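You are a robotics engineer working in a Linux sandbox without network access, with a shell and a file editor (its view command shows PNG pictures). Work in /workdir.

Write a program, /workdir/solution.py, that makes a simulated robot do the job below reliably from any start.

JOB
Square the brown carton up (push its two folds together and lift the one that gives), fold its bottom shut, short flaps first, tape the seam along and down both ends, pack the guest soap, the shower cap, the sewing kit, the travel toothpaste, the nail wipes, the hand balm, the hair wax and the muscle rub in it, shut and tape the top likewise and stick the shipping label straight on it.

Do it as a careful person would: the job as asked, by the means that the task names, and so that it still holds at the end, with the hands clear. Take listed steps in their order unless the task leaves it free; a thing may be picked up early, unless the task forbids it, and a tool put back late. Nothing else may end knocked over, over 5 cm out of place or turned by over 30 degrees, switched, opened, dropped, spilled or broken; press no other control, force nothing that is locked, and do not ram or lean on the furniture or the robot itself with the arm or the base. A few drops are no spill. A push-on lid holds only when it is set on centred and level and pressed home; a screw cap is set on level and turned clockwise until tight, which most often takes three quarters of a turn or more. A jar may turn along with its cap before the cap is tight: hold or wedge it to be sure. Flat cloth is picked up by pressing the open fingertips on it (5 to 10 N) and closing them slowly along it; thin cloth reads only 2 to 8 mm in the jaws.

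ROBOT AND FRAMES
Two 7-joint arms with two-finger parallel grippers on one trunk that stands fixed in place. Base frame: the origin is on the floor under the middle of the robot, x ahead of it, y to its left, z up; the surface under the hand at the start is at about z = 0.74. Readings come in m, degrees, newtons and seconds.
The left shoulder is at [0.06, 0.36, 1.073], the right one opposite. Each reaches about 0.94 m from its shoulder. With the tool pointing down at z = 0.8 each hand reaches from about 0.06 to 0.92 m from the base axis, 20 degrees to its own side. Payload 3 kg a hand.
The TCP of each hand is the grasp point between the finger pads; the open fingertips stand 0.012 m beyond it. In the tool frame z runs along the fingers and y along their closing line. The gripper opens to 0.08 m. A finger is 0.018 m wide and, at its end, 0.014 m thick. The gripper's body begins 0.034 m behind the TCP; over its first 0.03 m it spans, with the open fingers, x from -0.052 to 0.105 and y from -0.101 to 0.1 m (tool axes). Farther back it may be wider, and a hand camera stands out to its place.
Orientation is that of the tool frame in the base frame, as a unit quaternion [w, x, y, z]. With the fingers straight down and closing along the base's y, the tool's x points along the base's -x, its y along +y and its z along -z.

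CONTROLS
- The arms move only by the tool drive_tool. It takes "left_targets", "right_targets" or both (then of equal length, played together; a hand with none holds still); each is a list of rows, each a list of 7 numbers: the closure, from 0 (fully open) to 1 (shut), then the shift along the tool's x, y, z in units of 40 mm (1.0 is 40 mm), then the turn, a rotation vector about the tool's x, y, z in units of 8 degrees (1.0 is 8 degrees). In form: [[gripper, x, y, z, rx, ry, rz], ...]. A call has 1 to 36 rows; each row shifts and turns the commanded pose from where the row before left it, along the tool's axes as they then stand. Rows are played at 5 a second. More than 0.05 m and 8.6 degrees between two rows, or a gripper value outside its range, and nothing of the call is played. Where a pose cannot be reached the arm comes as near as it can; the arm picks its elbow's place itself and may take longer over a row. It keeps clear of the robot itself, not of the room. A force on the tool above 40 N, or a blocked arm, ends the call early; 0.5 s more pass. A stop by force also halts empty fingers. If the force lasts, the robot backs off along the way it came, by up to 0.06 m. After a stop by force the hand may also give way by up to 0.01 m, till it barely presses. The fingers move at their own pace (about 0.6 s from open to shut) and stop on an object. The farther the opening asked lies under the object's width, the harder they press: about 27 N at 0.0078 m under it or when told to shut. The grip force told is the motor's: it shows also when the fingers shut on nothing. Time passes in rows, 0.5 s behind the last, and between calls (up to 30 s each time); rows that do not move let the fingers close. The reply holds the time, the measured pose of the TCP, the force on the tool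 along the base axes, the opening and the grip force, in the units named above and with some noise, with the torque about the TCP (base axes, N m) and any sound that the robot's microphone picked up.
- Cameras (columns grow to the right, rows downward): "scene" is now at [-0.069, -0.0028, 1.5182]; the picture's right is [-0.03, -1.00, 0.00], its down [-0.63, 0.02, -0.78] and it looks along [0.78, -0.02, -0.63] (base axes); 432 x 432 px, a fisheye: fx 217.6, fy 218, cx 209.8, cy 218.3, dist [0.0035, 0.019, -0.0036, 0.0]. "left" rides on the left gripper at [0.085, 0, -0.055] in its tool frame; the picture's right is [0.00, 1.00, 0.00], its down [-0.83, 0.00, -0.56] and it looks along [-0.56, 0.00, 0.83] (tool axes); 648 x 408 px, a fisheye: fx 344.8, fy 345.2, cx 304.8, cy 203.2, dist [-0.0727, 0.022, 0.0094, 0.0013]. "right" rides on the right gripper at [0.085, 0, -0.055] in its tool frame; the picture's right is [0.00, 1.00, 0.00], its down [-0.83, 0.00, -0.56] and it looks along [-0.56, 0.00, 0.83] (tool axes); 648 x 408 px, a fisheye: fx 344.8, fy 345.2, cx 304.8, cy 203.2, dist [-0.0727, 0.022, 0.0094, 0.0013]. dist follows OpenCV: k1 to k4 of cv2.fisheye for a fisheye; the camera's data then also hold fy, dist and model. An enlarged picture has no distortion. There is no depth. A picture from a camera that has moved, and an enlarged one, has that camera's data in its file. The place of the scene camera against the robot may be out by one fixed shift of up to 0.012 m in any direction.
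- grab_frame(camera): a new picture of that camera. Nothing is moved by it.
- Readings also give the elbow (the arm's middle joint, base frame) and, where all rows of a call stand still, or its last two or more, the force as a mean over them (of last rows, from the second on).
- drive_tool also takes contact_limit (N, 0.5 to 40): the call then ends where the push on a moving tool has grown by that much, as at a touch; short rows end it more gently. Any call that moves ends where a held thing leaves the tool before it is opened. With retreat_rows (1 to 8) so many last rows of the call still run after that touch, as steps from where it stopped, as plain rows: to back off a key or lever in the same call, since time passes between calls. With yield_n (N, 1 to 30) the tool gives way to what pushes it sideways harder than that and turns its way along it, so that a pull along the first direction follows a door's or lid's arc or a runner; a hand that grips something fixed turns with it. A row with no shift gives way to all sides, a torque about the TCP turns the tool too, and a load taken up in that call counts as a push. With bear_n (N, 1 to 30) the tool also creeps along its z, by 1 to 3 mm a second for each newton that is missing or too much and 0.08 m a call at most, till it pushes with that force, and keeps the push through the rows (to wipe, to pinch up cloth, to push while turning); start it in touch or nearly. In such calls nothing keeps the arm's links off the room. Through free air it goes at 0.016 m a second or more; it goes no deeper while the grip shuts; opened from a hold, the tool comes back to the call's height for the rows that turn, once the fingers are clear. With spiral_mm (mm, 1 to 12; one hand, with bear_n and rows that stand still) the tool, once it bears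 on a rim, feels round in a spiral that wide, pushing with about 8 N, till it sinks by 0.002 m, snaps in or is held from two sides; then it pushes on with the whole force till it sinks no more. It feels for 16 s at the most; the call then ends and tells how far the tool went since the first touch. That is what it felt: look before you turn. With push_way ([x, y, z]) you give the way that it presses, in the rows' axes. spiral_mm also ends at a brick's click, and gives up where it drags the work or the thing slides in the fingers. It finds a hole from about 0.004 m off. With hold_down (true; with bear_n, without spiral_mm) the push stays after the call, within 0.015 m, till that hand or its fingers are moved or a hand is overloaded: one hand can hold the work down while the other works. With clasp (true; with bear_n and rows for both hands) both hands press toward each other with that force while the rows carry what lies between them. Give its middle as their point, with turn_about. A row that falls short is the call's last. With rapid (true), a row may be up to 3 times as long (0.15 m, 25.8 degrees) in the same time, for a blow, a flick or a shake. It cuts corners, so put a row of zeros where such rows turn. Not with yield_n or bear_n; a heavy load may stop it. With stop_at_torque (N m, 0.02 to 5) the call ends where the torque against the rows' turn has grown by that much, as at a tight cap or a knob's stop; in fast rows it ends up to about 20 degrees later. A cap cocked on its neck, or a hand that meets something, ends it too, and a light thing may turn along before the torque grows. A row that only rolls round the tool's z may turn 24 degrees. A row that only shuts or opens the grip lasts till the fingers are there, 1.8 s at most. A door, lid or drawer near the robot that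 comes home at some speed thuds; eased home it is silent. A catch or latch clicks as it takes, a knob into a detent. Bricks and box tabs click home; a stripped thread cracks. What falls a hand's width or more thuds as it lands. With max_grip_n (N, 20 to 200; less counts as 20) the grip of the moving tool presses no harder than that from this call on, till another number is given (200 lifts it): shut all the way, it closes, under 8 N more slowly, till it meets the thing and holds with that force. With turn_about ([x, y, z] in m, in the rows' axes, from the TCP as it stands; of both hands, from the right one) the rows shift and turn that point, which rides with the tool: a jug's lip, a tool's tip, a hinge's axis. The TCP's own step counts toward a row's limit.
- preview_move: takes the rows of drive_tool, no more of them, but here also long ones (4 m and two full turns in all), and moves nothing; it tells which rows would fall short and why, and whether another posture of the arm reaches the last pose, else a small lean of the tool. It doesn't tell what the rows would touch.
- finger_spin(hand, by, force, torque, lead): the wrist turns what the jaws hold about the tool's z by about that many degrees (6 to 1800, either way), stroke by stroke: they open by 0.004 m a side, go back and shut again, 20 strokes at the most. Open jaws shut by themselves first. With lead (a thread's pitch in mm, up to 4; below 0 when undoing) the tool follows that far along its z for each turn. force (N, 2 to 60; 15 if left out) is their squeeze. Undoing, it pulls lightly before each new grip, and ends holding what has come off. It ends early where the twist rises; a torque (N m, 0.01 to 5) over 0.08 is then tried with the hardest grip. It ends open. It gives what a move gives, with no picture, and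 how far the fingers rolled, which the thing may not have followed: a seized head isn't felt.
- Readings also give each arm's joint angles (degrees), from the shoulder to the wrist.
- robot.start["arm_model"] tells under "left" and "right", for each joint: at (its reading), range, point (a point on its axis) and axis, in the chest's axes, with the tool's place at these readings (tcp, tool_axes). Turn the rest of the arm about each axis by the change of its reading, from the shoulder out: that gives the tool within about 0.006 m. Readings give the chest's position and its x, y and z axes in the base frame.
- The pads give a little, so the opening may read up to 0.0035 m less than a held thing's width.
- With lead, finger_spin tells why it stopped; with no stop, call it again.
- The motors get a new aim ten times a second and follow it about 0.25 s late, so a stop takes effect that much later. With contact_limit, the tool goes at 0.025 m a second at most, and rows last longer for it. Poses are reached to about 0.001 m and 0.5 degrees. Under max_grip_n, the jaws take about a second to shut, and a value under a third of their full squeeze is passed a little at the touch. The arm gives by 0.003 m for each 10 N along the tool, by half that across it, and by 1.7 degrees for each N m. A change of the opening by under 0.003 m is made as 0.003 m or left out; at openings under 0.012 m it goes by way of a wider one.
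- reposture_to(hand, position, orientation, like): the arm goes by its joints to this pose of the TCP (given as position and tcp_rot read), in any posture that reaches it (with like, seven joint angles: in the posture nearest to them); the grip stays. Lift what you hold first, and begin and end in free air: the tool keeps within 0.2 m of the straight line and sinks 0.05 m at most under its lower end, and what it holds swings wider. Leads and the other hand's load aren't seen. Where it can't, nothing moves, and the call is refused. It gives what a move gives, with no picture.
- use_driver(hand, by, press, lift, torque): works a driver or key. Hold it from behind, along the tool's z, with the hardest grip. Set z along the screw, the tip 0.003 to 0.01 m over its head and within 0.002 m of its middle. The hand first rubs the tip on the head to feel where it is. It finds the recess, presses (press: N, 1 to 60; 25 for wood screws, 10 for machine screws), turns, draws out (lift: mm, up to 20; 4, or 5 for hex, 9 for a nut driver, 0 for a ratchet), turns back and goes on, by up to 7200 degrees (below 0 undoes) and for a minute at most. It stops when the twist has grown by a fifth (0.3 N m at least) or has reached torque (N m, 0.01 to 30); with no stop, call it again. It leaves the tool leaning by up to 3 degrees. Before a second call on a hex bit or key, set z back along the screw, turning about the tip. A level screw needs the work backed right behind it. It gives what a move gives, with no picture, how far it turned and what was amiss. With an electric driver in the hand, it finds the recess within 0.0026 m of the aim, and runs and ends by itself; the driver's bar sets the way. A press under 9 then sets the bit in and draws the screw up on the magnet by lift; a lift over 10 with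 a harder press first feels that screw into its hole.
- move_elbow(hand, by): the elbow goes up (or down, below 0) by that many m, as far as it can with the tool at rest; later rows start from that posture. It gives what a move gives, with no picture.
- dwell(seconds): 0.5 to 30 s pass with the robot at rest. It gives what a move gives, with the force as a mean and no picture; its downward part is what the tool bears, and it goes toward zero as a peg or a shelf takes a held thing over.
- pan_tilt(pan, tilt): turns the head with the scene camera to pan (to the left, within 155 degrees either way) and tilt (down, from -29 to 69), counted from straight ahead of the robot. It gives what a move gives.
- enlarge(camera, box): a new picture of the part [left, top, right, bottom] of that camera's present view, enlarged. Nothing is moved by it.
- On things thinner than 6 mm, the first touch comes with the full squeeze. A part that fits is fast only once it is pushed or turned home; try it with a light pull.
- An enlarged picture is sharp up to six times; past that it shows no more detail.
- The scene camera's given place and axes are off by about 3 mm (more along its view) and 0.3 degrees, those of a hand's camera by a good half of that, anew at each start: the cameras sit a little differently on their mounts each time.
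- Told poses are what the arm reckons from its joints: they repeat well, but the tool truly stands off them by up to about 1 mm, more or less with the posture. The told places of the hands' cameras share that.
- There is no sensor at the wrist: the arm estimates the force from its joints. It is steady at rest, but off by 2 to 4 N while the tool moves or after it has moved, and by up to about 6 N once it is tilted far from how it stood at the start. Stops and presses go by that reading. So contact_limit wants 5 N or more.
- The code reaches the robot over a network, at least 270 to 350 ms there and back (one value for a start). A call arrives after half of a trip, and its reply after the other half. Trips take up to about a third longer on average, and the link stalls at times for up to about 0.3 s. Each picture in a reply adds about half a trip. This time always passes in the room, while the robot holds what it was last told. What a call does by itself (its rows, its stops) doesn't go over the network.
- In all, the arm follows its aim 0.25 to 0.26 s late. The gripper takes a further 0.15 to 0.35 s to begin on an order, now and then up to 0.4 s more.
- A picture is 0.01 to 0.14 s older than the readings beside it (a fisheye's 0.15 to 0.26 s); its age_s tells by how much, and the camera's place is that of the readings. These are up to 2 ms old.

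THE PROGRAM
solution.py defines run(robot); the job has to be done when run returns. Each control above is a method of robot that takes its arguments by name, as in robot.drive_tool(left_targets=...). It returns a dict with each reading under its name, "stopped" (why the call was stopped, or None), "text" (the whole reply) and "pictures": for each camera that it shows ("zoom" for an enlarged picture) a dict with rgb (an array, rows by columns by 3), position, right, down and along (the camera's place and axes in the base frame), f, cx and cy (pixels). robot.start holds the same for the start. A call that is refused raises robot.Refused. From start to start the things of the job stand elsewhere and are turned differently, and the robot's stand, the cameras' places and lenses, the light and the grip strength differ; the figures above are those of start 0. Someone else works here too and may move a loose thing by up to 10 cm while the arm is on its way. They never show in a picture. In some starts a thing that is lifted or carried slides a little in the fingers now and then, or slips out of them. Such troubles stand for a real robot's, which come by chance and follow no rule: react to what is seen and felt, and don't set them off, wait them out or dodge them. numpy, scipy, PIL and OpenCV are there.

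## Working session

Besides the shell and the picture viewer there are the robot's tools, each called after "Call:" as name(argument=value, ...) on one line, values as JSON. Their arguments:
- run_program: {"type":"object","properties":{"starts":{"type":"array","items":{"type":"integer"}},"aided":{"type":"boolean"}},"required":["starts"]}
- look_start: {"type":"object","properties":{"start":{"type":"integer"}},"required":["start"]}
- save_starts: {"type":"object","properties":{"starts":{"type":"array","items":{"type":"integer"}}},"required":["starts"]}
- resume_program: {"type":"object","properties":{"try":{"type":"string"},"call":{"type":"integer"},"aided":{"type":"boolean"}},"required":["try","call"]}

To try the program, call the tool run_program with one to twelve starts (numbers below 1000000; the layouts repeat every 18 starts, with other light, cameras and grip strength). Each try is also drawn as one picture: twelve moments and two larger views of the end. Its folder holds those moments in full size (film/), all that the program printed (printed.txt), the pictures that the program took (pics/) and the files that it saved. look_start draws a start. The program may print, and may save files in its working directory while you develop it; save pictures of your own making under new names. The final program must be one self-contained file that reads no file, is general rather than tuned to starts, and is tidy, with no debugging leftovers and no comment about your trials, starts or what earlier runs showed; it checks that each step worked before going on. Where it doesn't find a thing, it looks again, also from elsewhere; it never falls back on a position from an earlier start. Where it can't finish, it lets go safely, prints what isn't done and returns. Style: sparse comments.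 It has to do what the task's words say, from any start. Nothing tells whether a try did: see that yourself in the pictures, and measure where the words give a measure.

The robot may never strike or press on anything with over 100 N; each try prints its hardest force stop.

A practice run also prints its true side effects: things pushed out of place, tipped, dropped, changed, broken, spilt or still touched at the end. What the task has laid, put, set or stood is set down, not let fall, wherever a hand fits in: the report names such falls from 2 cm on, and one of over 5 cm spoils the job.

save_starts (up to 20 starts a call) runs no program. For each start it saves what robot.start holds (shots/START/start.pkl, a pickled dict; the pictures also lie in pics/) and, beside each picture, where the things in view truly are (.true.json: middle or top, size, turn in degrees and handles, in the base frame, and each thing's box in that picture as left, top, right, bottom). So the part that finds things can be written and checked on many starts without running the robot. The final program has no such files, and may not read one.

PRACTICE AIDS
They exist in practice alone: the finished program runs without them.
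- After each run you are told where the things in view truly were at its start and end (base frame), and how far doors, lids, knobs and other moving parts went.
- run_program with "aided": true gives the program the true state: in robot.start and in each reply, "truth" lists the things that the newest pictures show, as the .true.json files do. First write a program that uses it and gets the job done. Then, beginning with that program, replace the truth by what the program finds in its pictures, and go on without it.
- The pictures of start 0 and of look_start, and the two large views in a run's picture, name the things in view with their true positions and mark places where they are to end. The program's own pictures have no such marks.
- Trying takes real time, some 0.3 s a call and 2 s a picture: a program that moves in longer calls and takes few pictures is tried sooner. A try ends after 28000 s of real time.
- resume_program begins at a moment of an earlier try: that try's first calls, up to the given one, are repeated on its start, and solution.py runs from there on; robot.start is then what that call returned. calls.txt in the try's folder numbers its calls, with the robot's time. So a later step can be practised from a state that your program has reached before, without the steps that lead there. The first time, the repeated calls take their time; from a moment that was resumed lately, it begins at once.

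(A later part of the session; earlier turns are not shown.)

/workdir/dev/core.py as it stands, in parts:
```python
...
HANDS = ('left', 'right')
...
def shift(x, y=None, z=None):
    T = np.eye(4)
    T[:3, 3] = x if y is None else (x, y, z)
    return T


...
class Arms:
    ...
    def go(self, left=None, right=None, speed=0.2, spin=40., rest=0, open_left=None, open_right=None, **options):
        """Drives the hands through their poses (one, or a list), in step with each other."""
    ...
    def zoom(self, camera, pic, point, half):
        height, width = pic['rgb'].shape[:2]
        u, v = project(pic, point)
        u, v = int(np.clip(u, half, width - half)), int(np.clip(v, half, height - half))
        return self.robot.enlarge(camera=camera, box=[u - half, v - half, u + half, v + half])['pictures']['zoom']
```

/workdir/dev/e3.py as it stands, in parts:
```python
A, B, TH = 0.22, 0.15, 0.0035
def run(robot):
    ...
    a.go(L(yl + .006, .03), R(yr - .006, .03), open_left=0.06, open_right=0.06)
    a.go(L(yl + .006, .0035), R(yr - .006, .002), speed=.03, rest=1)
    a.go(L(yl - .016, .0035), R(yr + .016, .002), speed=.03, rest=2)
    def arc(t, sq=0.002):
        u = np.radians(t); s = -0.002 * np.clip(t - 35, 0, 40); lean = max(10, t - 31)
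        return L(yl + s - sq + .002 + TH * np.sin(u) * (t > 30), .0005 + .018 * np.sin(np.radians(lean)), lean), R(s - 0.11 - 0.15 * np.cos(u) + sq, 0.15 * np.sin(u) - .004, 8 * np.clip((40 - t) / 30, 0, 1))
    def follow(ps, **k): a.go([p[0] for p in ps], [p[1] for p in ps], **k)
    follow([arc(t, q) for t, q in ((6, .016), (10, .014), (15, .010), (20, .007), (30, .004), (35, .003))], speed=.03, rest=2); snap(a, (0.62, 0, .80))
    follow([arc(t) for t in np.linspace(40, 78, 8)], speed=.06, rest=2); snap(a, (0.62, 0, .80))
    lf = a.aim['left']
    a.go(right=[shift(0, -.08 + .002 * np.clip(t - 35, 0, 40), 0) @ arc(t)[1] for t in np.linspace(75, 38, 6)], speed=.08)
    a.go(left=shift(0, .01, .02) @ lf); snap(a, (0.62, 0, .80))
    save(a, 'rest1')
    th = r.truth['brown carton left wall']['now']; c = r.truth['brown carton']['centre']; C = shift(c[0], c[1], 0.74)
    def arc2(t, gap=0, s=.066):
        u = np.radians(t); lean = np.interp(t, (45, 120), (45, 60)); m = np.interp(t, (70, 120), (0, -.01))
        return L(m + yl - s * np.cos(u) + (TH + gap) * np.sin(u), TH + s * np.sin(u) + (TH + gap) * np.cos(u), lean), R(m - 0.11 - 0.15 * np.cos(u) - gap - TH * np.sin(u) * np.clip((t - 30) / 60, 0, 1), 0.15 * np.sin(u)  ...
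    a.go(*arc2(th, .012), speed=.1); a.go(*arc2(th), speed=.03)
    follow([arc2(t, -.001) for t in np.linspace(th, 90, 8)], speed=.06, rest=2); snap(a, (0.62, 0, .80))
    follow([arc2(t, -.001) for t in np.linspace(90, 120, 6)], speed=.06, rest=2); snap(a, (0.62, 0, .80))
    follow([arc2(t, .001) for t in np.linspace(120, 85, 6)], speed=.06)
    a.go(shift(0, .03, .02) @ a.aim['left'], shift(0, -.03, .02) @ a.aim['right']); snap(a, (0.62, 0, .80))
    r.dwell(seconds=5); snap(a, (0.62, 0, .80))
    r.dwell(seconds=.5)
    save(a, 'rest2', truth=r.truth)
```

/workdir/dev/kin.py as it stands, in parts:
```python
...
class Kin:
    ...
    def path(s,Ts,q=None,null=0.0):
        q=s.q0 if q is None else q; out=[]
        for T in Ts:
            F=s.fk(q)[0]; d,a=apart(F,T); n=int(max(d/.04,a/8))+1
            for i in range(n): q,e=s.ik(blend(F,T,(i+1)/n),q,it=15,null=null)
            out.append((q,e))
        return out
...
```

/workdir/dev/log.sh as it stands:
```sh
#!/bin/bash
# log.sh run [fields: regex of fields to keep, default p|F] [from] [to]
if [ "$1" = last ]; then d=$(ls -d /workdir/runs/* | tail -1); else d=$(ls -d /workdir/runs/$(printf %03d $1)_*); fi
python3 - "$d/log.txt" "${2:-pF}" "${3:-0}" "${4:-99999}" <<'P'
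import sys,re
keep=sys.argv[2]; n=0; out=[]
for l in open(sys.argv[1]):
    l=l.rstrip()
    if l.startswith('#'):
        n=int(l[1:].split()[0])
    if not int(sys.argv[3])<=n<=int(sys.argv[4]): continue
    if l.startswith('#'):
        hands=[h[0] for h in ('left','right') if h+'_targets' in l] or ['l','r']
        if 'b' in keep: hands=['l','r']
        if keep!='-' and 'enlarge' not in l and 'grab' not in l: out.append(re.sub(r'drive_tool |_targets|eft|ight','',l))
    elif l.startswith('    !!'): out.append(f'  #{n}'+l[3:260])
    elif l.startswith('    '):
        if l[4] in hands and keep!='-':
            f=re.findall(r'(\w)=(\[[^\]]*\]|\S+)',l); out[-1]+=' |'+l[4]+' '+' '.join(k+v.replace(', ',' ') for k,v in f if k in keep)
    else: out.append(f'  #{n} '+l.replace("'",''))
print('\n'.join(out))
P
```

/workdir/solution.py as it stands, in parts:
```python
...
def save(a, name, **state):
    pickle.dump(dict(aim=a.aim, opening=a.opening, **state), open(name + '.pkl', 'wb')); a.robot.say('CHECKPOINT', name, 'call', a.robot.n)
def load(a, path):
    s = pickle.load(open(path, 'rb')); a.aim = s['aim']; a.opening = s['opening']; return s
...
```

View /tmp/a.png

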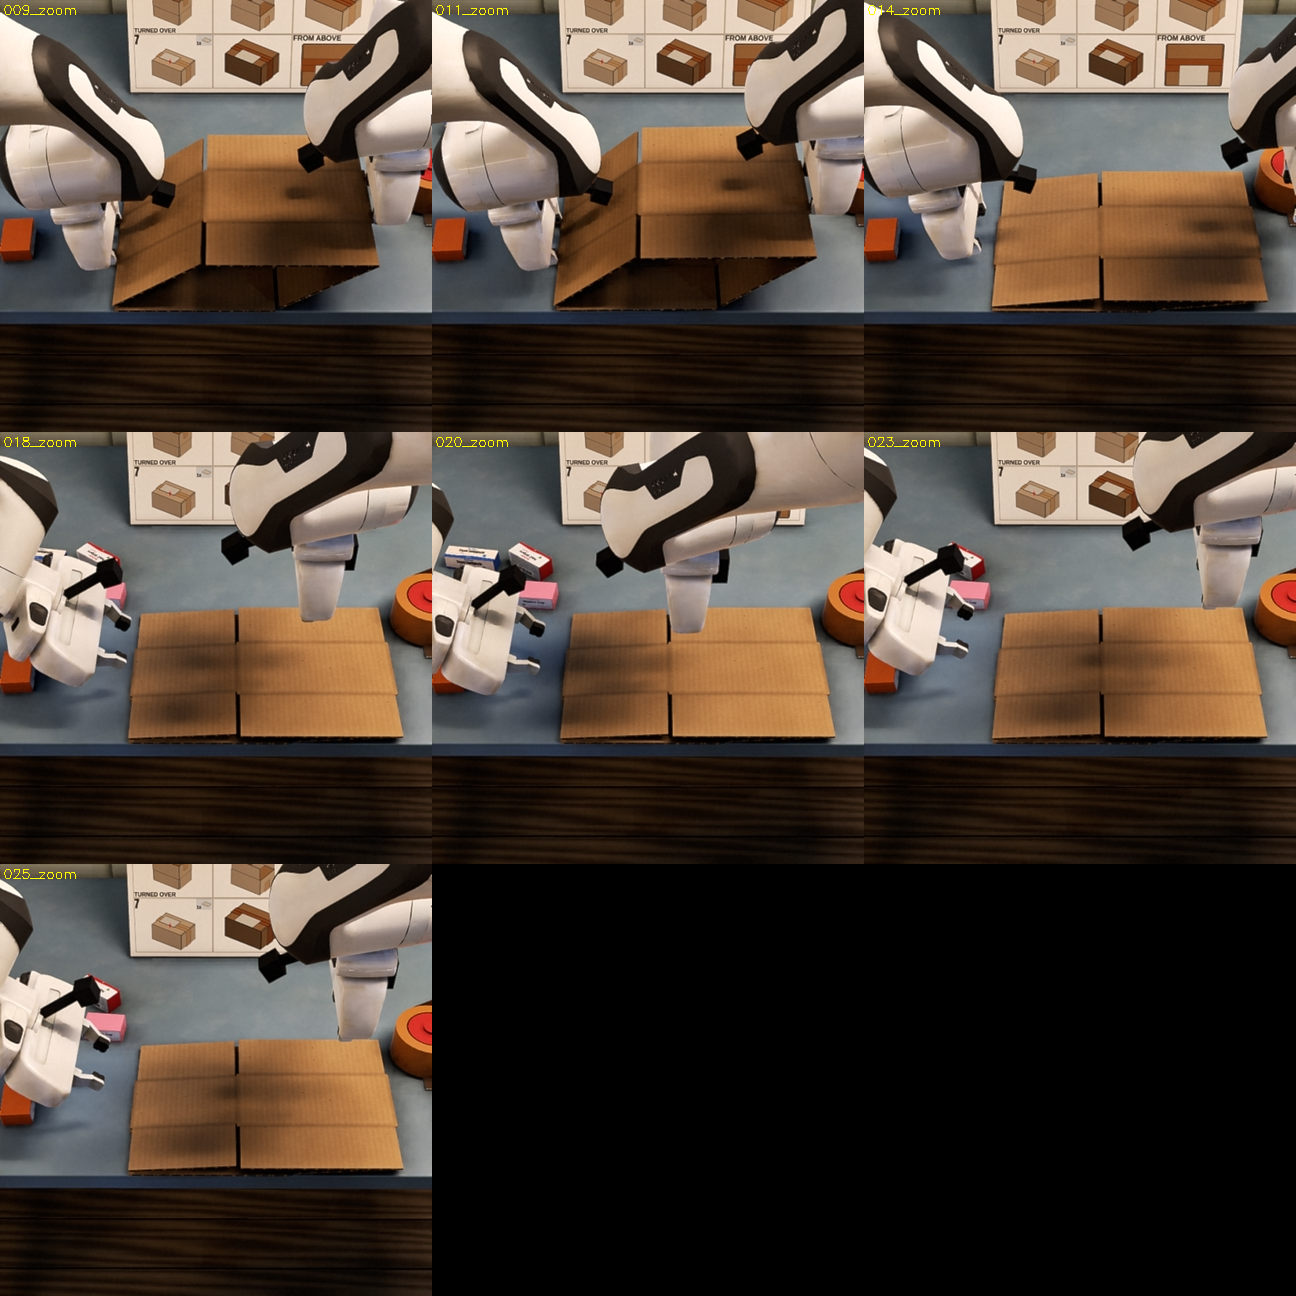

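```bash
cd /workdir/dev; df -h /workdir | tail -1
cat > dbg.py <<'E'
import pickle, time, os, sys, glob, shutil
np.set_printoptions(precision=4, suppress=True, linewidth=200)
REPLAY = None
class Spy:
    """development wrapper: logs every call, keeps the truth, replays an earlier try's replies"""
    def __init__(s, robot):
        s._r = robot; s.start = robot.start; s.Refused = robot.Refused; s.n = 0; s.truth = {}; s.fresh = {}; s.log = open('log.txt', 'w'); s.t0 = time.time(); s.t = 0
        s.old, s.upto = (glob.glob(f'/workdir/runs/{REPLAY[0]:03d}_*')[0], REPLAY[1]) if REPLAY else (None, 0)
        os.makedirs('p', exist_ok=True); s.rec = open('rec.pkl', 'wb'); s.past = []
        if s.old:
            with open(s.old + '/rec.pkl', 'rb') as f:
                s.past = [pickle.load(f) for _ in range(s.upto + 1)]
            s.start = s._full(s.past[0][2])
        s._keep('start', {}, s.start, s.past[0][2] if s.old else None); s._take(s.start)
    def _full(s, o):
        o = dict(o)
        if o.get('pictures'):
            o['pictures'] = {c: dict(p, rgb=cv2.imread(glob.glob(p['rgb'])[0])[..., ::-1].copy()) for c, p in o['pictures'].items()}
        return o
    def _keep(s, name, kw, o, thin=None):
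        if thin is None:
            thin = dict(o)
            if o.get('pictures'):
                thin['pictures'] = {}
                for c, p in o['pictures'].items():
                    cv2.imwrite(f'p/{s.n:03d}_{c}.png', p['rgb'][..., ::-1], [cv2.IMWRITE_PNG_COMPRESSION, 1])
                    thin['pictures'][c] = dict(p, rgb=f'/workdir/runs/*/p/{s.n:03d}_{c}.png.{s.t0:.0f}'[:0] + s._home() + f'/p/{s.n:03d}_{c}.png')
        pickle.dump((name, kw, thin), s.rec); s.rec.flush()
    def _home(s):
        return os.getcwd()
    def _take(s, o):
        t = o.get('truth')
        if t:
            s.fresh = {x['name']: x for x in (t['things'] if isinstance(t, dict) else t)}
            s.truth.update(s.fresh)
    def __getattr__(s, name):
        f = getattr(s._r, name)
        def call(**kw):
            s.n += 1
            if s.n <= s.upto:
                name0, kw0, thin = s.past[s.n]; o = s._full(thin)
                if name0 != name: raise RuntimeError(f'replay mismatch at {s.n}: {name0} vs {name}')
                if repr(kw0) != repr(kw): s.say('REPLAY DIFFERS at', s.n)
                s._keep(name0, kw0, o, thin)
            else:
                o = f(**kw); s._keep(name, kw, o)
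            if o.get('pictures'): s._take(o)
            s.t = o.get('t', s.t)
            line = f"#{s.n} t={s.t} {name} " + ' '.join(f"{k}={len(v) if 'targets' in k else v}" for k, v in kw.items())
            if 'left_position' in o:
                for h in HANDS:
                    w_, x_, y_, z_ = o[h+'_tcp_rot']; Z = Rotation.from_quat([x_, y_, z_, w_]).as_matrix()[:, 2]
                    line += f"\n    {h[0]} p={o[h+'_position']} z={np.round(Z,2).tolist()} F={o[h+'_force']} M={o[h+'_ft_torque']} w={o[h+'_width']} g={o[h+'_gripper_force']} q={o[h+'_joint angles']}"
                known = ('stops so far', 't:', 'left_', 'right_', 'chest', 'head', 'left joints', 'right joints')
                extra = [l for l in o['text'].split('\n') if not l.startswith(known)]
                if extra or o['stopped']: line += f"\n    !! " + ' | '.join(extra)
            s.log.write(line + '\n'); s.log.flush()
            return o
        return call
    def say(s, *a):
        s.log.write('>> ' + ' '.join(str(x) for x in a) + '\n'); s.log.flush()
    def parts(s):
        short = lambda k: k.replace('brown carton ', '').replace(' flap', '').replace('bottom', 'B').replace('top', 'T')
        s.say({short(k): v['now'] for k, v in s.fresh.items() if 'now' in v}, {k[-6:]: (v.get('centre'), v.get('yaw'), v.get('tilt')) for k, v in s.fresh.items() if k in ('brown carton',)})
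def snap(a, P=(0.68, -0.03, 0.82), half=60):
    z = a.zoom('scene', a.robot.start['pictures']['scene'], P, half); a.robot.parts(); return z

E
sed -i "s|rgb=f'/workdir/runs/\*/p/{s.n:03d}_{c}.png.{s.t0:.0f}'\[:0\] + s._home()|rgb=s._home()|" dbg.py
cat > mk.sh <<'E'
#!/bin/bash
# mk.sh file.py [run call]
cd /workdir/dev; cat core.py dbg.py $1 > ../solution.py
if [ -n "$2" ]; then sed -i "s/^REPLAY = None/REPLAY = ($2, $3)/" ../solution.py; fi
python3 -m py_compile ../solution.py
E
python3 - <<'E'
s=open('/workdir/dev/e3.py').read()
s=s.replace(".0005 + .018 * np.sin(np.radians(lean)), lean)", "np.interp(t, (15, 35), (.0005, .003)) + .018 * np.sin(np.radians(lean)), lean)")
s=s.replace("    save(a, 'rest1')\n","").replace("    save(a, 'rest2', truth=r.truth)\n","    r.say(os.getcwd(), os.listdir('/workdir/runs'))\n")
open('/workdir/dev/e3.py','w').write(s)
E
./mk.sh e3.py; grep -n "_home" dbg.py
```

```text
/dev/vda        252G  1.6G   80G   2% /
27:                    thin['pictures'][c] = dict(p, rgb=s._home() + f'/p/{s.n:03d}_{c}.png')
29:    def _home(s):
```

Call:
run_program(starts=[17], aided=true)

```text
start 17: the program ran to its end; ended at 50 s after 26 calls; force stops 0; side effects: none; picture: runs/012_start17/film.png
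truly, at the start (base frame, m): brown carton middle [0.705, 0.035, 0.742], turned -90.0 degrees; guest soap middle [0.786, 0.293, 0.753], turned 46.0 degrees; brown carton inside top [0.66, 0.035, 0.818], turned -90.0 degrees; shower cap middle [0.806, 0.185, 0.752], turned -95.0 degrees; sewing kit middle [0.642, 0.292, 0.751], turned -176.0 degrees; travel toothpaste middle [0.894, 0.299, 0.753], turned -99.0 degrees; nail wipes middle [0.886, 0.202, 0.755], turned 52.0 degrees; hand balm middle [0.763, 0.405, 0.758], turned -5.0 degrees; hair wax middle [0.552, 0.387, 0.758], turned 160.0 degrees; muscle rub middle [0.693, 0.42, 0.758], turned 9.0 degrees; shipping label middle [0.795, -0.455, 0.815], turned -90.0 degrees; brown carton back bottom flap middle [0.616, -0.115, 0.751], turned to 0.0 degrees (shut 90.0, open 0.0); brown carton front bottom flap middle [0.616, 0.035, 0.742], turned to 0.0 degrees (shut 90.0, open 0.0); brown carton left bottom flap middle [0.62, 0.07, 0.748], turned to 0.0 degrees (shut 90.0, open 0.0); brown carton back wall middle [0.705, -0.115, 0.751], turned to 178.0 degrees (shut 90.0, open 0.0); brown carton left wall middle [0.705, 0.07, 0.748], turned to 2.0 degrees (shut 90.0, open 0.0)
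truly, at the end (base frame, m): brown carton middle [0.643, -0.037, 0.742], turned -90.0 degrees; guest soap middle [0.786, 0.293, 0.753], turned 46.0 degrees; brown carton inside top [0.598, -0.037, 0.818], turned -90.0 degrees; shower cap middle [0.806, 0.185, 0.752], turned -95.0 degrees; sewing kit middle [0.642, 0.292, 0.751], turned -176.0 degrees; travel toothpaste middle [0.894, 0.299, 0.753], turned -99.0 degrees; nail wipes middle [0.886, 0.202, 0.755], turned 52.0 degrees; hand balm middle [0.763, 0.405, 0.758], turned -5.0 degrees; hair wax middle [0.552, 0.387, 0.758], turned 160.0 degrees; muscle rub middle [0.693, 0.42, 0.758], turned 9.0 degrees; shipping label middle [0.795, -0.455, 0.815], turned -90.0 degrees; brown carton back wall middle [0.643, -0.168, 0.819], turned to 150.5 degrees (shut 90.0, open 0.0); brown carton left wall middle [0.643, 0.009, 0.782], turned to 29.5 degrees (shut 90.0, open 0.0); brown carton back bottom flap middle [0.554, -0.168, 0.819], turned to 0.0 degrees (shut 90.0, open 0.0); brown carton back top flap middle [0.732, -0.167, 0.819], turned to 0.0 degrees (shut 90.0, open 0.0); brown carton left top flap middle [0.728, 0.009, 0.782], turned to 0.0 degrees (shut 90.0, open 0.0)
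truly, parts that move: brown carton back bottom flap turns from 90 (shut) to 0 (open) degrees: 0 at the start, 0 to 0 on the way, 0 at the end; brown carton front bottom flap turns from 90 (shut) to 0 (open) degrees: 0 at the start, 0 to 0 on the way, 0 at the end; brown carton left bottom flap turns from 90 (shut) to 0 (open) degrees: 0 at the start, 0 to 0 on the way, 0 at the end; brown carton back wall turns from 90 (shut) to 0 (open) degrees: 178 at the start, 97.7 to 178 on the way, 150.5 at the end; brown carton left wall turns from 90 (shut) to 0 (open) degrees: 2 at the start, 2 to 82.3 on the way, 29.5 at the end; brown carton left top flap turns from 90 (shut) to 0 (open) degrees: 0 at the start, 0 to 0 on the way, 0 at the end; brown carton back top flap turns from 90 (shut) to 0 (open) degrees: 0 at the start, 0 to 0 on the way, 0 at the end; brown carton front top flap turns from 90 (shut) to 0 (open) degrees: 0.1 at the start, 0.1 to 0.1 on the way, 0.1 at the end
```

```bash
cd /workdir; dev/log.sh last pF 8 99 | tail -40; ls runs/012_start17 runs/012_start17/p runs/012_start17/pics
```

```text
#8 t=18.8 l=20 r=20 |l p[0.646 0.1598 0.7539] F[1.1 6.5 -0.1] |r p[0.6454 -0.2057 0.8345] F[-1.7 -6.0 -0.9]
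  #9 >> {left wall: 34.9, left T: 0.0, left B: 0.0, back wall: 145.1, right B: 0.0} {carton: ([0.644, 0.039, 0.742], -90.0, 0)}
#10 t=22.1 l=9 r=9 |l p[0.6456 0.0834 0.7567] F[0.6 1.4 2.1] |r p[0.6451 -0.1924 0.8948] F[-0.4 -0.7 0.2]
  #11 >> {left wall: 82.0, right wall: 82.0, left T: 0.0, right T: -0.0, left B: 0.0} {carton: ([0.643, -0.041, 0.748], -90.0, 3)}
#12 t=24.9 r=7 |r p[0.6446 -0.2795 0.8406] F[0.1 2.0 -1.4]
#13 t=26.7 l=1 |l p[0.6462 0.0944 0.7776] F[1.6 1.5 1.6]
  #14 >> {left wall: 36.0, left T: 0.0, left B: 0.0, back wall: 144.1, right B: 0.0} {carton: ([0.643, -0.037, 0.742], -90.0, 0)}
#15 t=28.8 l=3 r=3 |l p[0.6438 0.044 0.7974] F[0.1 0.7 1.3] |r p[0.6433 -0.2898 0.8346] F[-0.4 -0.4 -0.1]
#16 t=30.2 l=3 r=3 |l p[0.6429 0.0367 0.7868] F[2.2 1.2 1.7] |r p[0.6424 -0.2776 0.8348] F[0.9 -0.3 0.0]
#17 t=33.9 l=14 r=14 |l p[0.6436 0.0868 0.8095] F[1.6 0.5 1.7] |r p[0.6424 -0.1631 0.8962] F[-0.1 -0.3 -2.8]
  #18 >> {back wall: 150.5, left wall: 29.5, back B: 0.0, left T: 0.0, back T: 0.0} {carton: ([0.643, -0.037, 0.742], -90.0, 0)}
#19 t=37.1 l=9 r=9 |l p[0.6431 0.1135 0.7971] F[0.3 -0.9 2.2] |r p[0.6431 -0.0929 0.8761] F[-0.5 0.3 -1.7]
  #20 >> {back wall: 150.5, left wall: 29.5, back B: 0.0, back T: 0.0, left T: 0.0} {carton: ([0.643, -0.037, 0.742], -90.0, 0)}
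#21 t=40.1 l=8 r=8 |l p[0.6436 0.0845 0.8093] F[0.9 0.4 1.1] |r p[0.6425 -0.1756 0.8957] F[-0.9 1.7 -2.2]
#22 t=41.3 l=1 r=1 |l p[0.6433 0.114 0.829] F[1.9 1.5 1.0] |r p[0.6422 -0.2067 0.9159] F[0.6 -0.2 -1.9]
  #23 >> {back wall: 150.5, left wall: 29.5, back B: 0.0, back T: 0.0, left T: 0.0} {carton: ([0.643, -0.037, 0.742], -90.0, 0)}
#24 t=47.7 dwell seconds=5 |l p[0.6432 0.114 0.8294] F[2.0 0.5 1.4] |r p[0.6425 -0.2068 0.9154] F[0.9 -0.1 -1.3]
  #25 >> {back wall: 150.5, left wall: 29.5, back B: 0.0, back T: 0.0, left T: 0.0} {carton: ([0.643, -0.037, 0.742], -90.0, 0)}
#26 t=49.6 dwell seconds=0.5 |l p[0.6432 0.114 0.8294] F[1.8 0.4 1.4] |r p[0.6425 -0.2068 0.9154] F[1.0 -0.4 -1.4]
  #26 >> /workdir/runs/012_start17 [008_start17, 007_start17, 002_start0, 003_start0, 006_start0, 010_start17, 012_start17, 009_start17, 011_start17, 004_start16, 005_start0]
runs/012_start17:
calls.txt
film
film.png
log.txt
p
pics
printed.txt
rec.pkl
solution.py

runs/012_start17/p:
000_left.png
000_right.png
000_scene.png
009_zoom.png
011_zoom.png
014_zoom.png
018_zoom.png
020_zoom.png
023_zoom.png
025_zoom.png

runs/012_start17/pics:
000_left.json
000_left.png
000_right.json
000_right.png
000_scene.json
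000_scene.png
012_zoom.json
012_zoom.png
014_zoom.json
014_zoom.png
018_zoom.json
018_zoom.png
023_zoom.json
023_zoom.png
026_zoom.json
026_zoom.png
029_zoom.json
029_zoom.png
032_zoom.json
032_zoom.png
```

```bash
cd /workdir/dev; python3 - <<'E'
s=open('e3.py').read()
i=s.index("    lf = a.aim['left']")
s=s[:i]+'''    def cycle(hold):
        r.dwell(seconds=hold); snap(a, (0.62, 0, .80))
        back = [shift(0, -.08 + .002 * np.clip(t - 35, 0, 40), 0) @ arc(t)[1] for t in np.linspace(75, 15, 9)]
        a.go(right=back, speed=.08); snap(a, (0.62, 0, .80))
        r.dwell(seconds=10); snap(a, (0.62, 0, .80))
    cycle(20)
'''
open('e4.py','w').write(s)
E
./mk.sh e4.py 12 11
```

```text
(no output)
```

Call:
resume_program(try="012_start17", call=11, aided=true)

```text
start 17: the program ran to its end; ended at 60 s after 6 calls; force stops 0; side effects: parcel left is still touched; picture: runs/013_start17/film.png
truly, at the start (base frame, m): brown carton middle [0.705, 0.035, 0.742], turned -90.0 degrees; guest soap middle [0.786, 0.293, 0.753], turned 46.0 degrees; brown carton inside top [0.66, 0.035, 0.818], turned -90.0 degrees; shower cap middle [0.806, 0.185, 0.752], turned -95.0 degrees; sewing kit middle [0.642, 0.292, 0.751], turned -176.0 degrees; travel toothpaste middle [0.894, 0.299, 0.753], turned -99.0 degrees; nail wipes middle [0.886, 0.202, 0.755], turned 52.0 degrees; hand balm middle [0.763, 0.405, 0.758], turned -5.0 degrees; hair wax middle [0.552, 0.387, 0.758], turned 160.0 degrees; muscle rub middle [0.693, 0.42, 0.758], turned 9.0 degrees; shipping label middle [0.795, -0.455, 0.815], turned -90.0 degrees; brown carton back bottom flap middle [0.616, -0.115, 0.751], turned to 0.0 degrees (shut 90.0, open 0.0); brown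 carton front bottom flap middle [0.616, 0.035, 0.742], turned to 0.0 degrees (shut 90.0, open 0.0); brown carton left bottom flap middle [0.62, 0.07, 0.748], turned to 0.0 degrees (shut 90.0, open 0.0); brown carton back wall middle [0.705, -0.115, 0.751], turned to 178.0 degrees (shut 90.0, open 0.0); brown carton left wall middle [0.705, 0.07, 0.748], turned to 2.0 degrees (shut 90.0, open 0.0)
truly, at the end (base frame, m): brown carton middle [0.643, -0.042, 0.747], turned -90.0 degrees; guest soap middle [0.786, 0.293, 0.753], turned 46.0 degrees; brown carton inside top [0.599, -0.045, 0.823], turned -90.0 degrees; shower cap middle [0.806, 0.185, 0.752], turned -95.0 degrees; sewing kit middle [0.642, 0.292, 0.751], turned -176.0 degrees; travel toothpaste middle [0.894, 0.299, 0.753], turned -99.0 degrees; nail wipes middle [0.886, 0.202, 0.755], turned 52.0 degrees; hand balm middle [0.763, 0.405, 0.758], turned -5.0 degrees; hair wax middle [0.552, 0.387, 0.758], turned 160.0 degrees; muscle rub middle [0.693, 0.42, 0.758], turned 9.0 degrees; shipping label middle [0.795, -0.455, 0.815], turned -90.0 degrees; brown carton left wall middle [0.643, 0.004, 0.793], turned to 32.4 degrees (shut 90.0, open 0.0); brown carton right wall middle [0.644, -0.218, 0.779], turned to 32.4 degrees (shut 90.0, open 0.0); red tape gun middle [0.719, -0.321, 0.769], turned 2.0 degrees; brown carton left top flap middle [0.728, 0.005, 0.793], turned to 0.0 degrees (shut 90.0, open 0.0); brown carton right top flap middle [0.729, -0.217, 0.779], turned to -0.0 degrees (shut 90.0, open 0.0)
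truly, parts that move: brown carton back bottom flap turns from 90 (shut) to 0 (open) degrees: 0 at the start, 0 to 0 on the way, 0 at the end; brown carton front bottom flap turns from 90 (shut) to 0 (open) degrees: 0 at the start, 0 to 0 on the way, 0 at the end; brown carton left bottom flap turns from 90 (shut) to 0 (open) degrees: 0 at the start, 0 to 0 on the way, 0 at the end; brown carton back wall turns from 90 (shut) to 0 (open) degrees: 178 at the start, 97.7 to 178 on the way, 97.7 at the end; brown carton left wall turns from 90 (shut) to 0 (open) degrees: 2 at the start, 2 to 82.3 on the way, 32.4 at the end; brown carton left top flap turns from 90 (shut) to 0 (open) degrees: 0 at the start, 0 to 0 on the way, 0 at the end; brown carton back top flap turns from 90 (shut) to 0 (open) degrees: 0 at the start, 0 to 0 on the way, 0 at the end; brown carton front top flap turns from 90 (shut) to 0 (open) degrees: 0.1 at the start, 0.1 to 0.1 on the way, 0.1 at the end
```

```bash
cd /workdir; dev/log.sh last pF 10 99 | tail -40; cat $(ls -d runs/* | tail -1)/calls.txt | tail -12
```

```text
#10 t=22.1 l=9 r=9 |l p[0.6456 0.0834 0.7567] F[0.6 1.4 2.1] |r p[0.6451 -0.1924 0.8948] F[-0.4 -0.7 0.2]
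  #11 >> {left wall: 82.0, right wall: 82.0, left T: 0.0, right T: -0.0, left B: 0.0} {carton: ([0.643, -0.041, 0.748], -90.0, 3)}
#12 t=43.6 dwell seconds=20 |l p[0.6455 0.0836 0.7565] F[0.6 1.4 2.2] |r p[0.6452 -0.1926 0.8949] F[-0.2 -0.4 0.1]
  #13 >> {left wall: 82.0, right wall: 82.0, left T: 0.0, right T: -0.0, left B: 0.0} {carton: ([0.643, -0.041, 0.748], -90.0, 3)}
#14 t=47.4 r=11 |r p[0.6449 -0.3044 0.7879] F[0.3 -0.1 -1.2]
  #15 >> {left wall: 32.4, left T: 0.0, right B: 0.0, left B: 0.0} {carton: ([0.643, -0.041, 0.747], -90.0, 3)}
#16 t=58.8 dwell seconds=10 |l p[0.6455 0.0834 0.7567] F[0.2 -0.3 2.3] |r p[0.645 -0.3045 0.7882] F[0.3 0.0 -1.4]
  #17 >> {left wall: 32.4, left T: 0.0, right B: 0.0, left B: 0.0} {carton: ([0.643, -0.042, 0.747], -90.0, 3)}
6 11.9 s drive_tool
7 13.9 s drive_tool
8 18.8 s drive_tool
9 19.2 s enlarge
10 22.1 s drive_tool
11 22.5 s enlarge
12 43.6 s dwell
13 44.0 s enlarge
14 47.4 s drive_tool
15 47.8 s enlarge
16 58.8 s dwell
17 59.2 s enlarge
```

```bash
cd /workdir/dev; python3 - <<'E'
s=open('e3.py').read()
i=s.index("    follow([arc(t) for t in np.linspace(40, 78, 8)]")
s=s[:i]+'''    def arc2(t, s, gap=0):
        u = np.radians(t); lean = np.interp(t, (35, 60, 72, 100, 130), (10, 29, 45, 62, 75)); m = np.interp(t, (35, 75, 130), (0, -.08, -.13))
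        return L(m + yl - s * np.cos(u) + (TH + gap) * np.sin(u), TH + s * np.sin(u) + (TH + gap) * np.cos(u), lean), R(m - 0.11 - 0.15 * np.cos(u) - gap - TH * np.sin(u) * np.clip((t - 30) / 60, 0, 1), 0.15 * np.sin(u) - .004, 0)
    sl = lambda t: np.interp(t, (35, 58, 72), (.003, .008, .075))
    for lo, hi, n in ((40, 58, 4), (60, 72, 7), (75, 95, 5), (100, 115, 4), (120, 130, 3)):
        follow([arc2(t, sl(t)) for t in np.linspace(lo, hi, n)], speed=.06, rest=2); snap(a, (0.62, -.03, .82))
    follow([arc2(t, .075, .001) for t in np.linspace(125, 75, 8)], speed=.06)
    a.go(shift(0, .03, .02) @ a.aim['left'], shift(0, -.03, .02) @ a.aim['right']); snap(a, (0.62, 0, .80))
    r.dwell(seconds=3); snap(a, (0.62, 0, .80))
'''
open('e4.py','w').write(s)
E
./mk.sh e4.py 12 9
```

```text
(no output)
```

Call:
resume_program(try="012_start17", call=9, aided=true)

```text
start 17: the program ran to its end; ended at 43 s after 15 calls; force stops 0; side effects: none; picture: runs/014_start17/film.png
truly, at the start (base frame, m): brown carton middle [0.705, 0.035, 0.742], turned -90.0 degrees; guest soap middle [0.786, 0.293, 0.753], turned 46.0 degrees; brown carton inside top [0.66, 0.035, 0.818], turned -90.0 degrees; shower cap middle [0.806, 0.185, 0.752], turned -95.0 degrees; sewing kit middle [0.642, 0.292, 0.751], turned -176.0 degrees; travel toothpaste middle [0.894, 0.299, 0.753], turned -99.0 degrees; nail wipes middle [0.886, 0.202, 0.755], turned 52.0 degrees; hand balm middle [0.763, 0.405, 0.758], turned -5.0 degrees; hair wax middle [0.552, 0.387, 0.758], turned 160.0 degrees; muscle rub middle [0.693, 0.42, 0.758], turned 9.0 degrees; shipping label middle [0.795, -0.455, 0.815], turned -90.0 degrees; brown carton back bottom flap middle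 [0.616, -0.115, 0.751], turned to 0.0 degrees (shut 90.0, open 0.0); brown carton front bottom flap middle [0.616, 0.035, 0.742], turned to 0.0 degrees (shut 90.0, open 0.0); brown carton left bottom flap middle [0.62, 0.07, 0.748], turned to 0.0 degrees (shut 90.0, open 0.0); brown carton back wall middle [0.705, -0.115, 0.751], turned to 178.0 degrees (shut 90.0, open 0.0); brown carton left wall middle [0.705, 0.07, 0.748], turned to 2.0 degrees (shut 90.0, open 0.0)
truly, at the end (base frame, m): brown carton middle [0.643, -0.035, 0.742], turned -90.0 degrees; guest soap middle [0.786, 0.293, 0.753], turned 46.0 degrees; brown carton inside top [0.598, -0.035, 0.818], turned -90.0 degrees; shower cap middle [0.806, 0.185, 0.752], turned -95.0 degrees; sewing kit middle [0.642, 0.292, 0.751], turned -176.0 degrees; travel toothpaste middle [0.894, 0.299, 0.753], turned -99.0 degrees; nail wipes middle [0.886, 0.202, 0.755], turned 52.0 degrees; hand balm middle [0.763, 0.405, 0.758], turned -5.0 degrees; hair wax middle [0.552, 0.387, 0.758], turned 160.0 degrees; muscle rub middle [0.693, 0.42, 0.758], turned 9.0 degrees; shipping label middle [0.795, -0.455, 0.815], turned -90.0 degrees; brown carton left wall middle [0.643, 0.05, 0.814], turned to 68.8 degrees (shut 90.0, open 0.0); brown carton left top flap middle [0.728, 0.05, 0.814], turned to 0.0 degrees (shut 90.0, open 0.0); brown carton left bottom flap middle [0.558, 0.049, 0.814], turned to 0.0 degrees (shut 90.0, open 0.0); brown carton right wall middle [0.643, -0.174, 0.813], turned to 68.8 degrees (shut 90.0, open 0.0); brown carton right top flap middle [0.728, -0.174, 0.813], turned to -0.0 degrees (shut 90.0, open 0.0)
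truly, parts that move: brown carton back bottom flap turns from 90 (shut) to 0 (open) degrees: 0 at the start, 0 to 0 on the way, 0 at the end; brown carton front bottom flap turns from 90 (shut) to 0 (open) degrees: 0 at the start, 0 to 0 on the way, 0 at the end; brown carton left bottom flap turns from 90 (shut) to 0 (open) degrees: 0 at the start, 0 to 0 on the way, 0 at the end; brown carton back wall turns from 90 (shut) to 0 (open) degrees: 178 at the start, 119.7 to 178 on the way, 119.7 at the end; brown carton left wall turns from 90 (shut) to 0 (open) degrees: 2 at the start, 2 to 124.1 on the way, 68.8 at the end; brown carton left top flap turns from 90 (shut) to 0 (open) degrees: 0 at the start, 0 to 0 on the way, 0 at the end; brown carton back top flap turns from 90 (shut) to 0 (open) degrees: 0 at the start, 0 to 0 on the way, 0 at the end; brown carton front top flap turns from 90 (shut) to 0 (open) degrees: 0.1 at the start, 0.1 to 0.1 on the way, 0.1 at the end
```

```bash
cd /workdir; dev/log.sh last pF 10 99 | tail -40; cat > dev/show.py <<'E'
import sys, cv2, numpy as np, glob, os, pickle
# show.py run cols size numbers|ranges|patterns   -> /tmp/a.png
sys.path.insert(0, os.path.dirname(__file__))
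from rec import pictures
run=sys.argv[1]; cols=int(sys.argv[2]); size=int(sys.argv[3])
P=pictures(run, False); fs=[]
for pat in sys.argv[4:] or ['']:
    if pat.isdigit(): fs+=[p for p in P if p['n']==int(pat)]
    elif '-' in pat and pat.replace('-','').isdigit():
        lo,hi=map(int,pat.split('-')); fs+=[p for p in P if lo<=p['n']<=hi]
    else: fs+=[p for p in P if pat in p['cam']]
if os.path.exists('/tmp/a.png'): os.remove('/tmp/a.png')
ims=[]
for p in fs:
    im=cv2.imread(p['rgb'])
    if p['down'][2]>0.05: im=cv2.rotate(im,cv2.ROTATE_180)
    s=size/im.shape[1]
    im=cv2.resize(im,None,fx=s,fy=s,interpolation=cv2.INTER_AREA if s<1 else cv2.INTER_CUBIC)
    cv2.putText(im,f"{p['n']} {p['cam']}",(3,14),0,0.45,(0,255,255),1); ims.append(im)
rows=[]
for i in range(0,len(ims),cols):
    h=max(m.shape[0] for m in ims[i:i+cols]); R=np.zeros((h,size*cols,3),np.uint8)
    for k,m in enumerate(ims[i:i+cols]): R[:m.shape[0],k*size:k*size+m.shape[1]]=m[:,:size]
    rows.append(R)
cv2.imwrite('/tmp/a.png',np.vstack(rows)); print(len(ims))
E
cat > dev/rec.py <<'E'
import glob, pickle, cv2
def folder(run):
    return sorted(glob.glob('/workdir/runs/*'))[-1] if run=='last' else glob.glob(f'/workdir/runs/{int(run):03d}_*')[0]
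def calls(run):
    out=[]
    with open(folder(run)+'/rec.pkl','rb') as f:
        while True:
            try: out.append(pickle.load(f))
            except EOFError: return out
def pictures(run, load=True, only=None):
    out=[]
    for n,(name,kw,o) in enumerate(calls(run)):
        if only is not None and n not in only: continue
        for c,p in (o.get('pictures') or {}).items():
            t=o.get('truth') or []
            t={x['name']:x for x in (t['things'] if isinstance(t,dict) else t)}
            out.append(dict(p,n=n,cam=kw.get('camera',c)+('z' if c=='zoom' else ''),truth=t,rgb=cv2.imread(p['rgb'])[...,::-1].copy() if load else p['rgb']))
    return out
def picture(run,n,cam=''):
    return [p for p in pictures(run,True,[n]) if cam in p['cam']][0]
E
python3 dev/show.py last 3 400 13-23
```

```text
#10 t=21.5 l=6 r=6 |l p[0.6455 0.1138 0.7575] F[0.1 6.0 -1.1] |r p[0.6451 -0.211 0.8768] F[0.1 -3.7 1.9]
  #11 >> {left wall: 60.3, right wall: 60.3, left T: 0.0, left B: 0.0, right B: 0.0} {carton: ([0.644, -0.01, 0.746], -90.0, 2)}
#12 t=24.8 l=9 r=9 |l p[0.6458 0.067 0.8171] F[0.6 2.6 1.3] |r p[0.6451 -0.2059 0.8911] F[0.3 -0.8 -1.8]
  #13 >> {left wall: 94.5, right wall: 94.5, left T: 0.0, right T: -0.0, right B: 0.0} {carton: ([0.644, -0.052, 0.779], -90.0, 19)}
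#14 t=28.1 l=6 r=6 |l p[0.6457 0.0737 0.8166] F[1.2 1.5 1.3] |r p[0.6447 -0.1719 0.8973] F[-0.6 0.0 -0.6]
  #15 >> {right wall: 105.4, left wall: 105.4, left T: 0.0, right T: -0.0, right B: 0.0} {carton: ([0.643, -0.045, 0.781], -90.0, 19)}
#16 t=30.6 l=5 r=5 |l p[0.6456 0.0797 0.8064] F[2.8 2.0 1.1] |r p[0.6449 -0.1398 0.8839] F[0.1 -0.6 0.6]
  #17 >> {right wall: 115.6, left wall: 115.6, right T: -0.0, right B: 0.0, left T: 0.0} {carton: ([0.643, -0.039, 0.775], -90.0, 18)}
#18 t=33.1 l=5 r=5 |l p[0.6453 0.0821 0.7932] F[3.5 3.8 1.8] |r p[0.6443 -0.1199 0.8628] F[1.5 -1.6 0.0]
  #19 >> {right wall: 124.1, left wall: 124.1, right T: -0.0, right B: 0.0, left T: 0.0} {carton: ([0.643, -0.038, 0.77], -90.0, 15)}
#20 t=36.4 l=9 r=9 |l p[0.6458 0.0672 0.8181] F[0.8 3.1 1.5] |r p[0.6449 -0.2054 0.8932] F[0.4 0.1 -1.4]
#21 t=37.5 l=1 r=1 |l p[0.646 0.0966 0.8384] F[0.9 0.4 1.6] |r p[0.645 -0.2354 0.9125] F[0.5 0.4 -1.4]
  #22 >> {left wall: 68.8, left T: 0.0, left B: 0.0, right wall: 68.8, right T: -0.0} {carton: ([0.643, -0.035, 0.742], -90.0, 0)}
#23 t=41.9 dwell seconds=3 |l p[0.6457 0.0964 0.8385] F[0.2 -0.5 1.6] |r p[0.6452 -0.2353 0.9129] F[0.7 0.4 -0.8]
  #24 >> {left wall: 68.8, left T: 0.0, left B: 0.0, right wall: 68.8, right T: -0.0} {carton: ([0.643, -0.035, 0.742], -90.0, 0)}
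5
```

View /tmp/a.png

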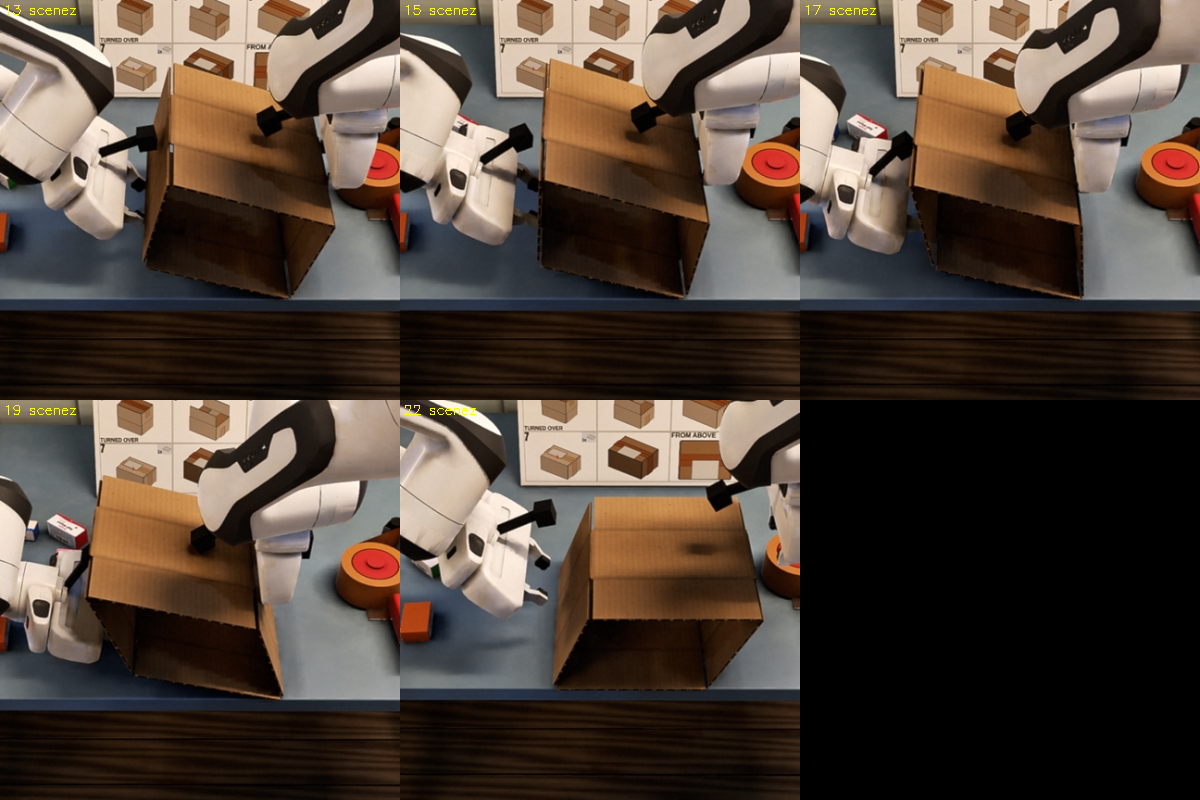

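```bash
cd /workdir/dev
python3 - <<'E'
s=open('e3.py').read()
i=s.index("    follow([arc(t) for t in np.linspace(40, 78, 8)]")
s=s[:i]+'''    def arc2(t, wall=None, s=.010, gap=0.):
        wall = np.interp(t, (35, 50, 60, 90, 120, 150), (35, 48, 52, 65, 82, 100)) if wall is None else wall
        way = lambda d: np.array([-np.cos(np.radians(d)), np.sin(np.radians(d))])
        foot = np.array([-0.11 + np.interp(t, (35, 90, 150), (0, -.02, .0)), TH])
        out = way(wall + 90) * (TH + gap)
        l = foot - A * way(wall - t) + s * way(wall) + out
        lean = 0.4 * max(0, t - 70)
        rr = foot + B * way(wall) - out - .007 * way(max(wall, 90 - lean))
        return L(l[0], l[1], max(10, wall - 28)), R(rr[0], rr[1], -lean)
    for lo, hi, n in ((35, 35, 1), (40, 60, 5), (65, 90, 6), (95, 120, 6), (125, 146, 5)):
        follow([arc2(t) for t in np.linspace(lo, hi, n)], speed=.06, rest=2); snap(a, (0.62, -.03, .85))
    follow([arc2(t) for t in np.linspace(140, 120, 3)] + [arc2(t, w) for t, w in ((110, 90), (100, 90), (90, 82))], speed=.06); snap(a, (0.62, 0, .80))
    a.go(shift(0, .03, .02) @ a.aim['left'], shift(0, -.03, .02) @ a.aim['right']); snap(a, (0.62, 0, .80))
'''
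open('e4.py','w').write(s)
E
./mk.sh e4.py 12 9
```

```text
(no output)
```

Call:
resume_program(try="012_start17", call=9, aided=true)

```text
start 17: the program ran to its end; ended at 40 s after 14 calls; force stops 0; side effects: none; picture: runs/015_start17/film.png
truly, at the start (base frame, m): brown carton middle [0.705, 0.035, 0.742], turned -90.0 degrees; guest soap middle [0.786, 0.293, 0.753], turned 46.0 degrees; brown carton inside top [0.66, 0.035, 0.818], turned -90.0 degrees; shower cap middle [0.806, 0.185, 0.752], turned -95.0 degrees; sewing kit middle [0.642, 0.292, 0.751], turned -176.0 degrees; travel toothpaste middle [0.894, 0.299, 0.753], turned -99.0 degrees; nail wipes middle [0.886, 0.202, 0.755], turned 52.0 degrees; hand balm middle [0.763, 0.405, 0.758], turned -5.0 degrees; hair wax middle [0.552, 0.387, 0.758], turned 160.0 degrees; muscle rub middle [0.693, 0.42, 0.758], turned 9.0 degrees; shipping label middle [0.795, -0.455, 0.815], turned -90.0 degrees; brown carton back bottom flap middle [0.616, -0.115, 0.751], turned to 0.0 degrees (shut 90.0, open 0.0); brown carton front bottom flap middle [0.616, 0.035, 0.742], turned to 0.0 degrees (shut 90.0, open 0.0); brown carton left bottom flap middle [0.62, 0.07, 0.748], turned to 0.0 degrees (shut 90.0, open 0.0); brown carton back wall middle [0.705, -0.115, 0.751], turned to 178.0 degrees (shut 90.0, open 0.0); brown carton left wall middle [0.705, 0.07, 0.748], turned to 2.0 degrees (shut 90.0, open 0.0)
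truly, at the end (base frame, m): brown carton middle [0.647, 0.027, 0.742], turned -91.0 degrees; brown carton inside top [0.602, 0.028, 0.818], turned -91.0 degrees; shower cap middle [0.806, 0.185, 0.752], turned -95.0 degrees; sewing kit middle [0.642, 0.292, 0.751], turned -176.0 degrees; travel toothpaste middle [0.894, 0.299, 0.753], turned -99.0 degrees; nail wipes middle [0.886, 0.202, 0.755], turned 52.0 degrees; hair wax middle [0.552, 0.387, 0.758], turned 160.0 degrees; muscle rub middle [0.693, 0.42, 0.758], turned 9.0 degrees; shipping label middle [0.795, -0.455, 0.815], turned -90.0 degrees; brown carton left wall middle [0.648, 0.127, 0.818], turned to 80.5 degrees (shut 90.0, open 0.0); brown carton left bottom flap middle [0.563, 0.128, 0.818], turned to 0.0 degrees (shut 90.0, open 0.0); brown carton left top flap middle [0.733, 0.126, 0.818], turned to 0.0 degrees (shut 90.0, open 0.0); brown carton right wall middle [0.645, -0.097, 0.817], turned to 80.5 degrees (shut 90.0, open 0.0); brown carton right bottom flap middle [0.561, -0.096, 0.817], turned to 0.0 degrees (shut 90.0, open 0.0); brown carton right top flap middle [0.73, -0.098, 0.817], turned to -0.0 degrees (shut 90.0, open 0.0); brown carton back wall middle [0.647, 0.003, 0.893], turned to 99.5 degrees (shut 90.0, open 0.0)
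truly, parts that move: brown carton back bottom flap turns from 90 (shut) to 0 (open) degrees: 0 at the start, 0 to 0 on the way, 0 at the end; brown carton front bottom flap turns from 90 (shut) to 0 (open) degrees: 0 at the start, 0 to 0 on the way, 0 at the end; brown carton left bottom flap turns from 90 (shut) to 0 (open) degrees: 0 at the start, 0 to 0 on the way, 0 at the end; brown carton back wall turns from 90 (shut) to 0 (open) degrees: 178 at the start, 88.5 to 178 on the way, 99.5 at the end; brown carton left wall turns from 90 (shut) to 0 (open) degrees: 2 at the start, 2 to 135 on the way, 80.5 at the end; brown carton left top flap turns from 90 (shut) to 0 (open) degrees: 0 at the start, 0 to 0 on the way, 0 at the end; brown carton right bottom flap turns from 90 (shut) to 0 (open) degrees: 0 at the start, 0 to 0 on the way, 0 at the end; brown carton right wall turns from 90 (shut) to 0 (open) degrees: 61.5 at the start, 61.5 to 135 on the way, 80.5 at the end
```

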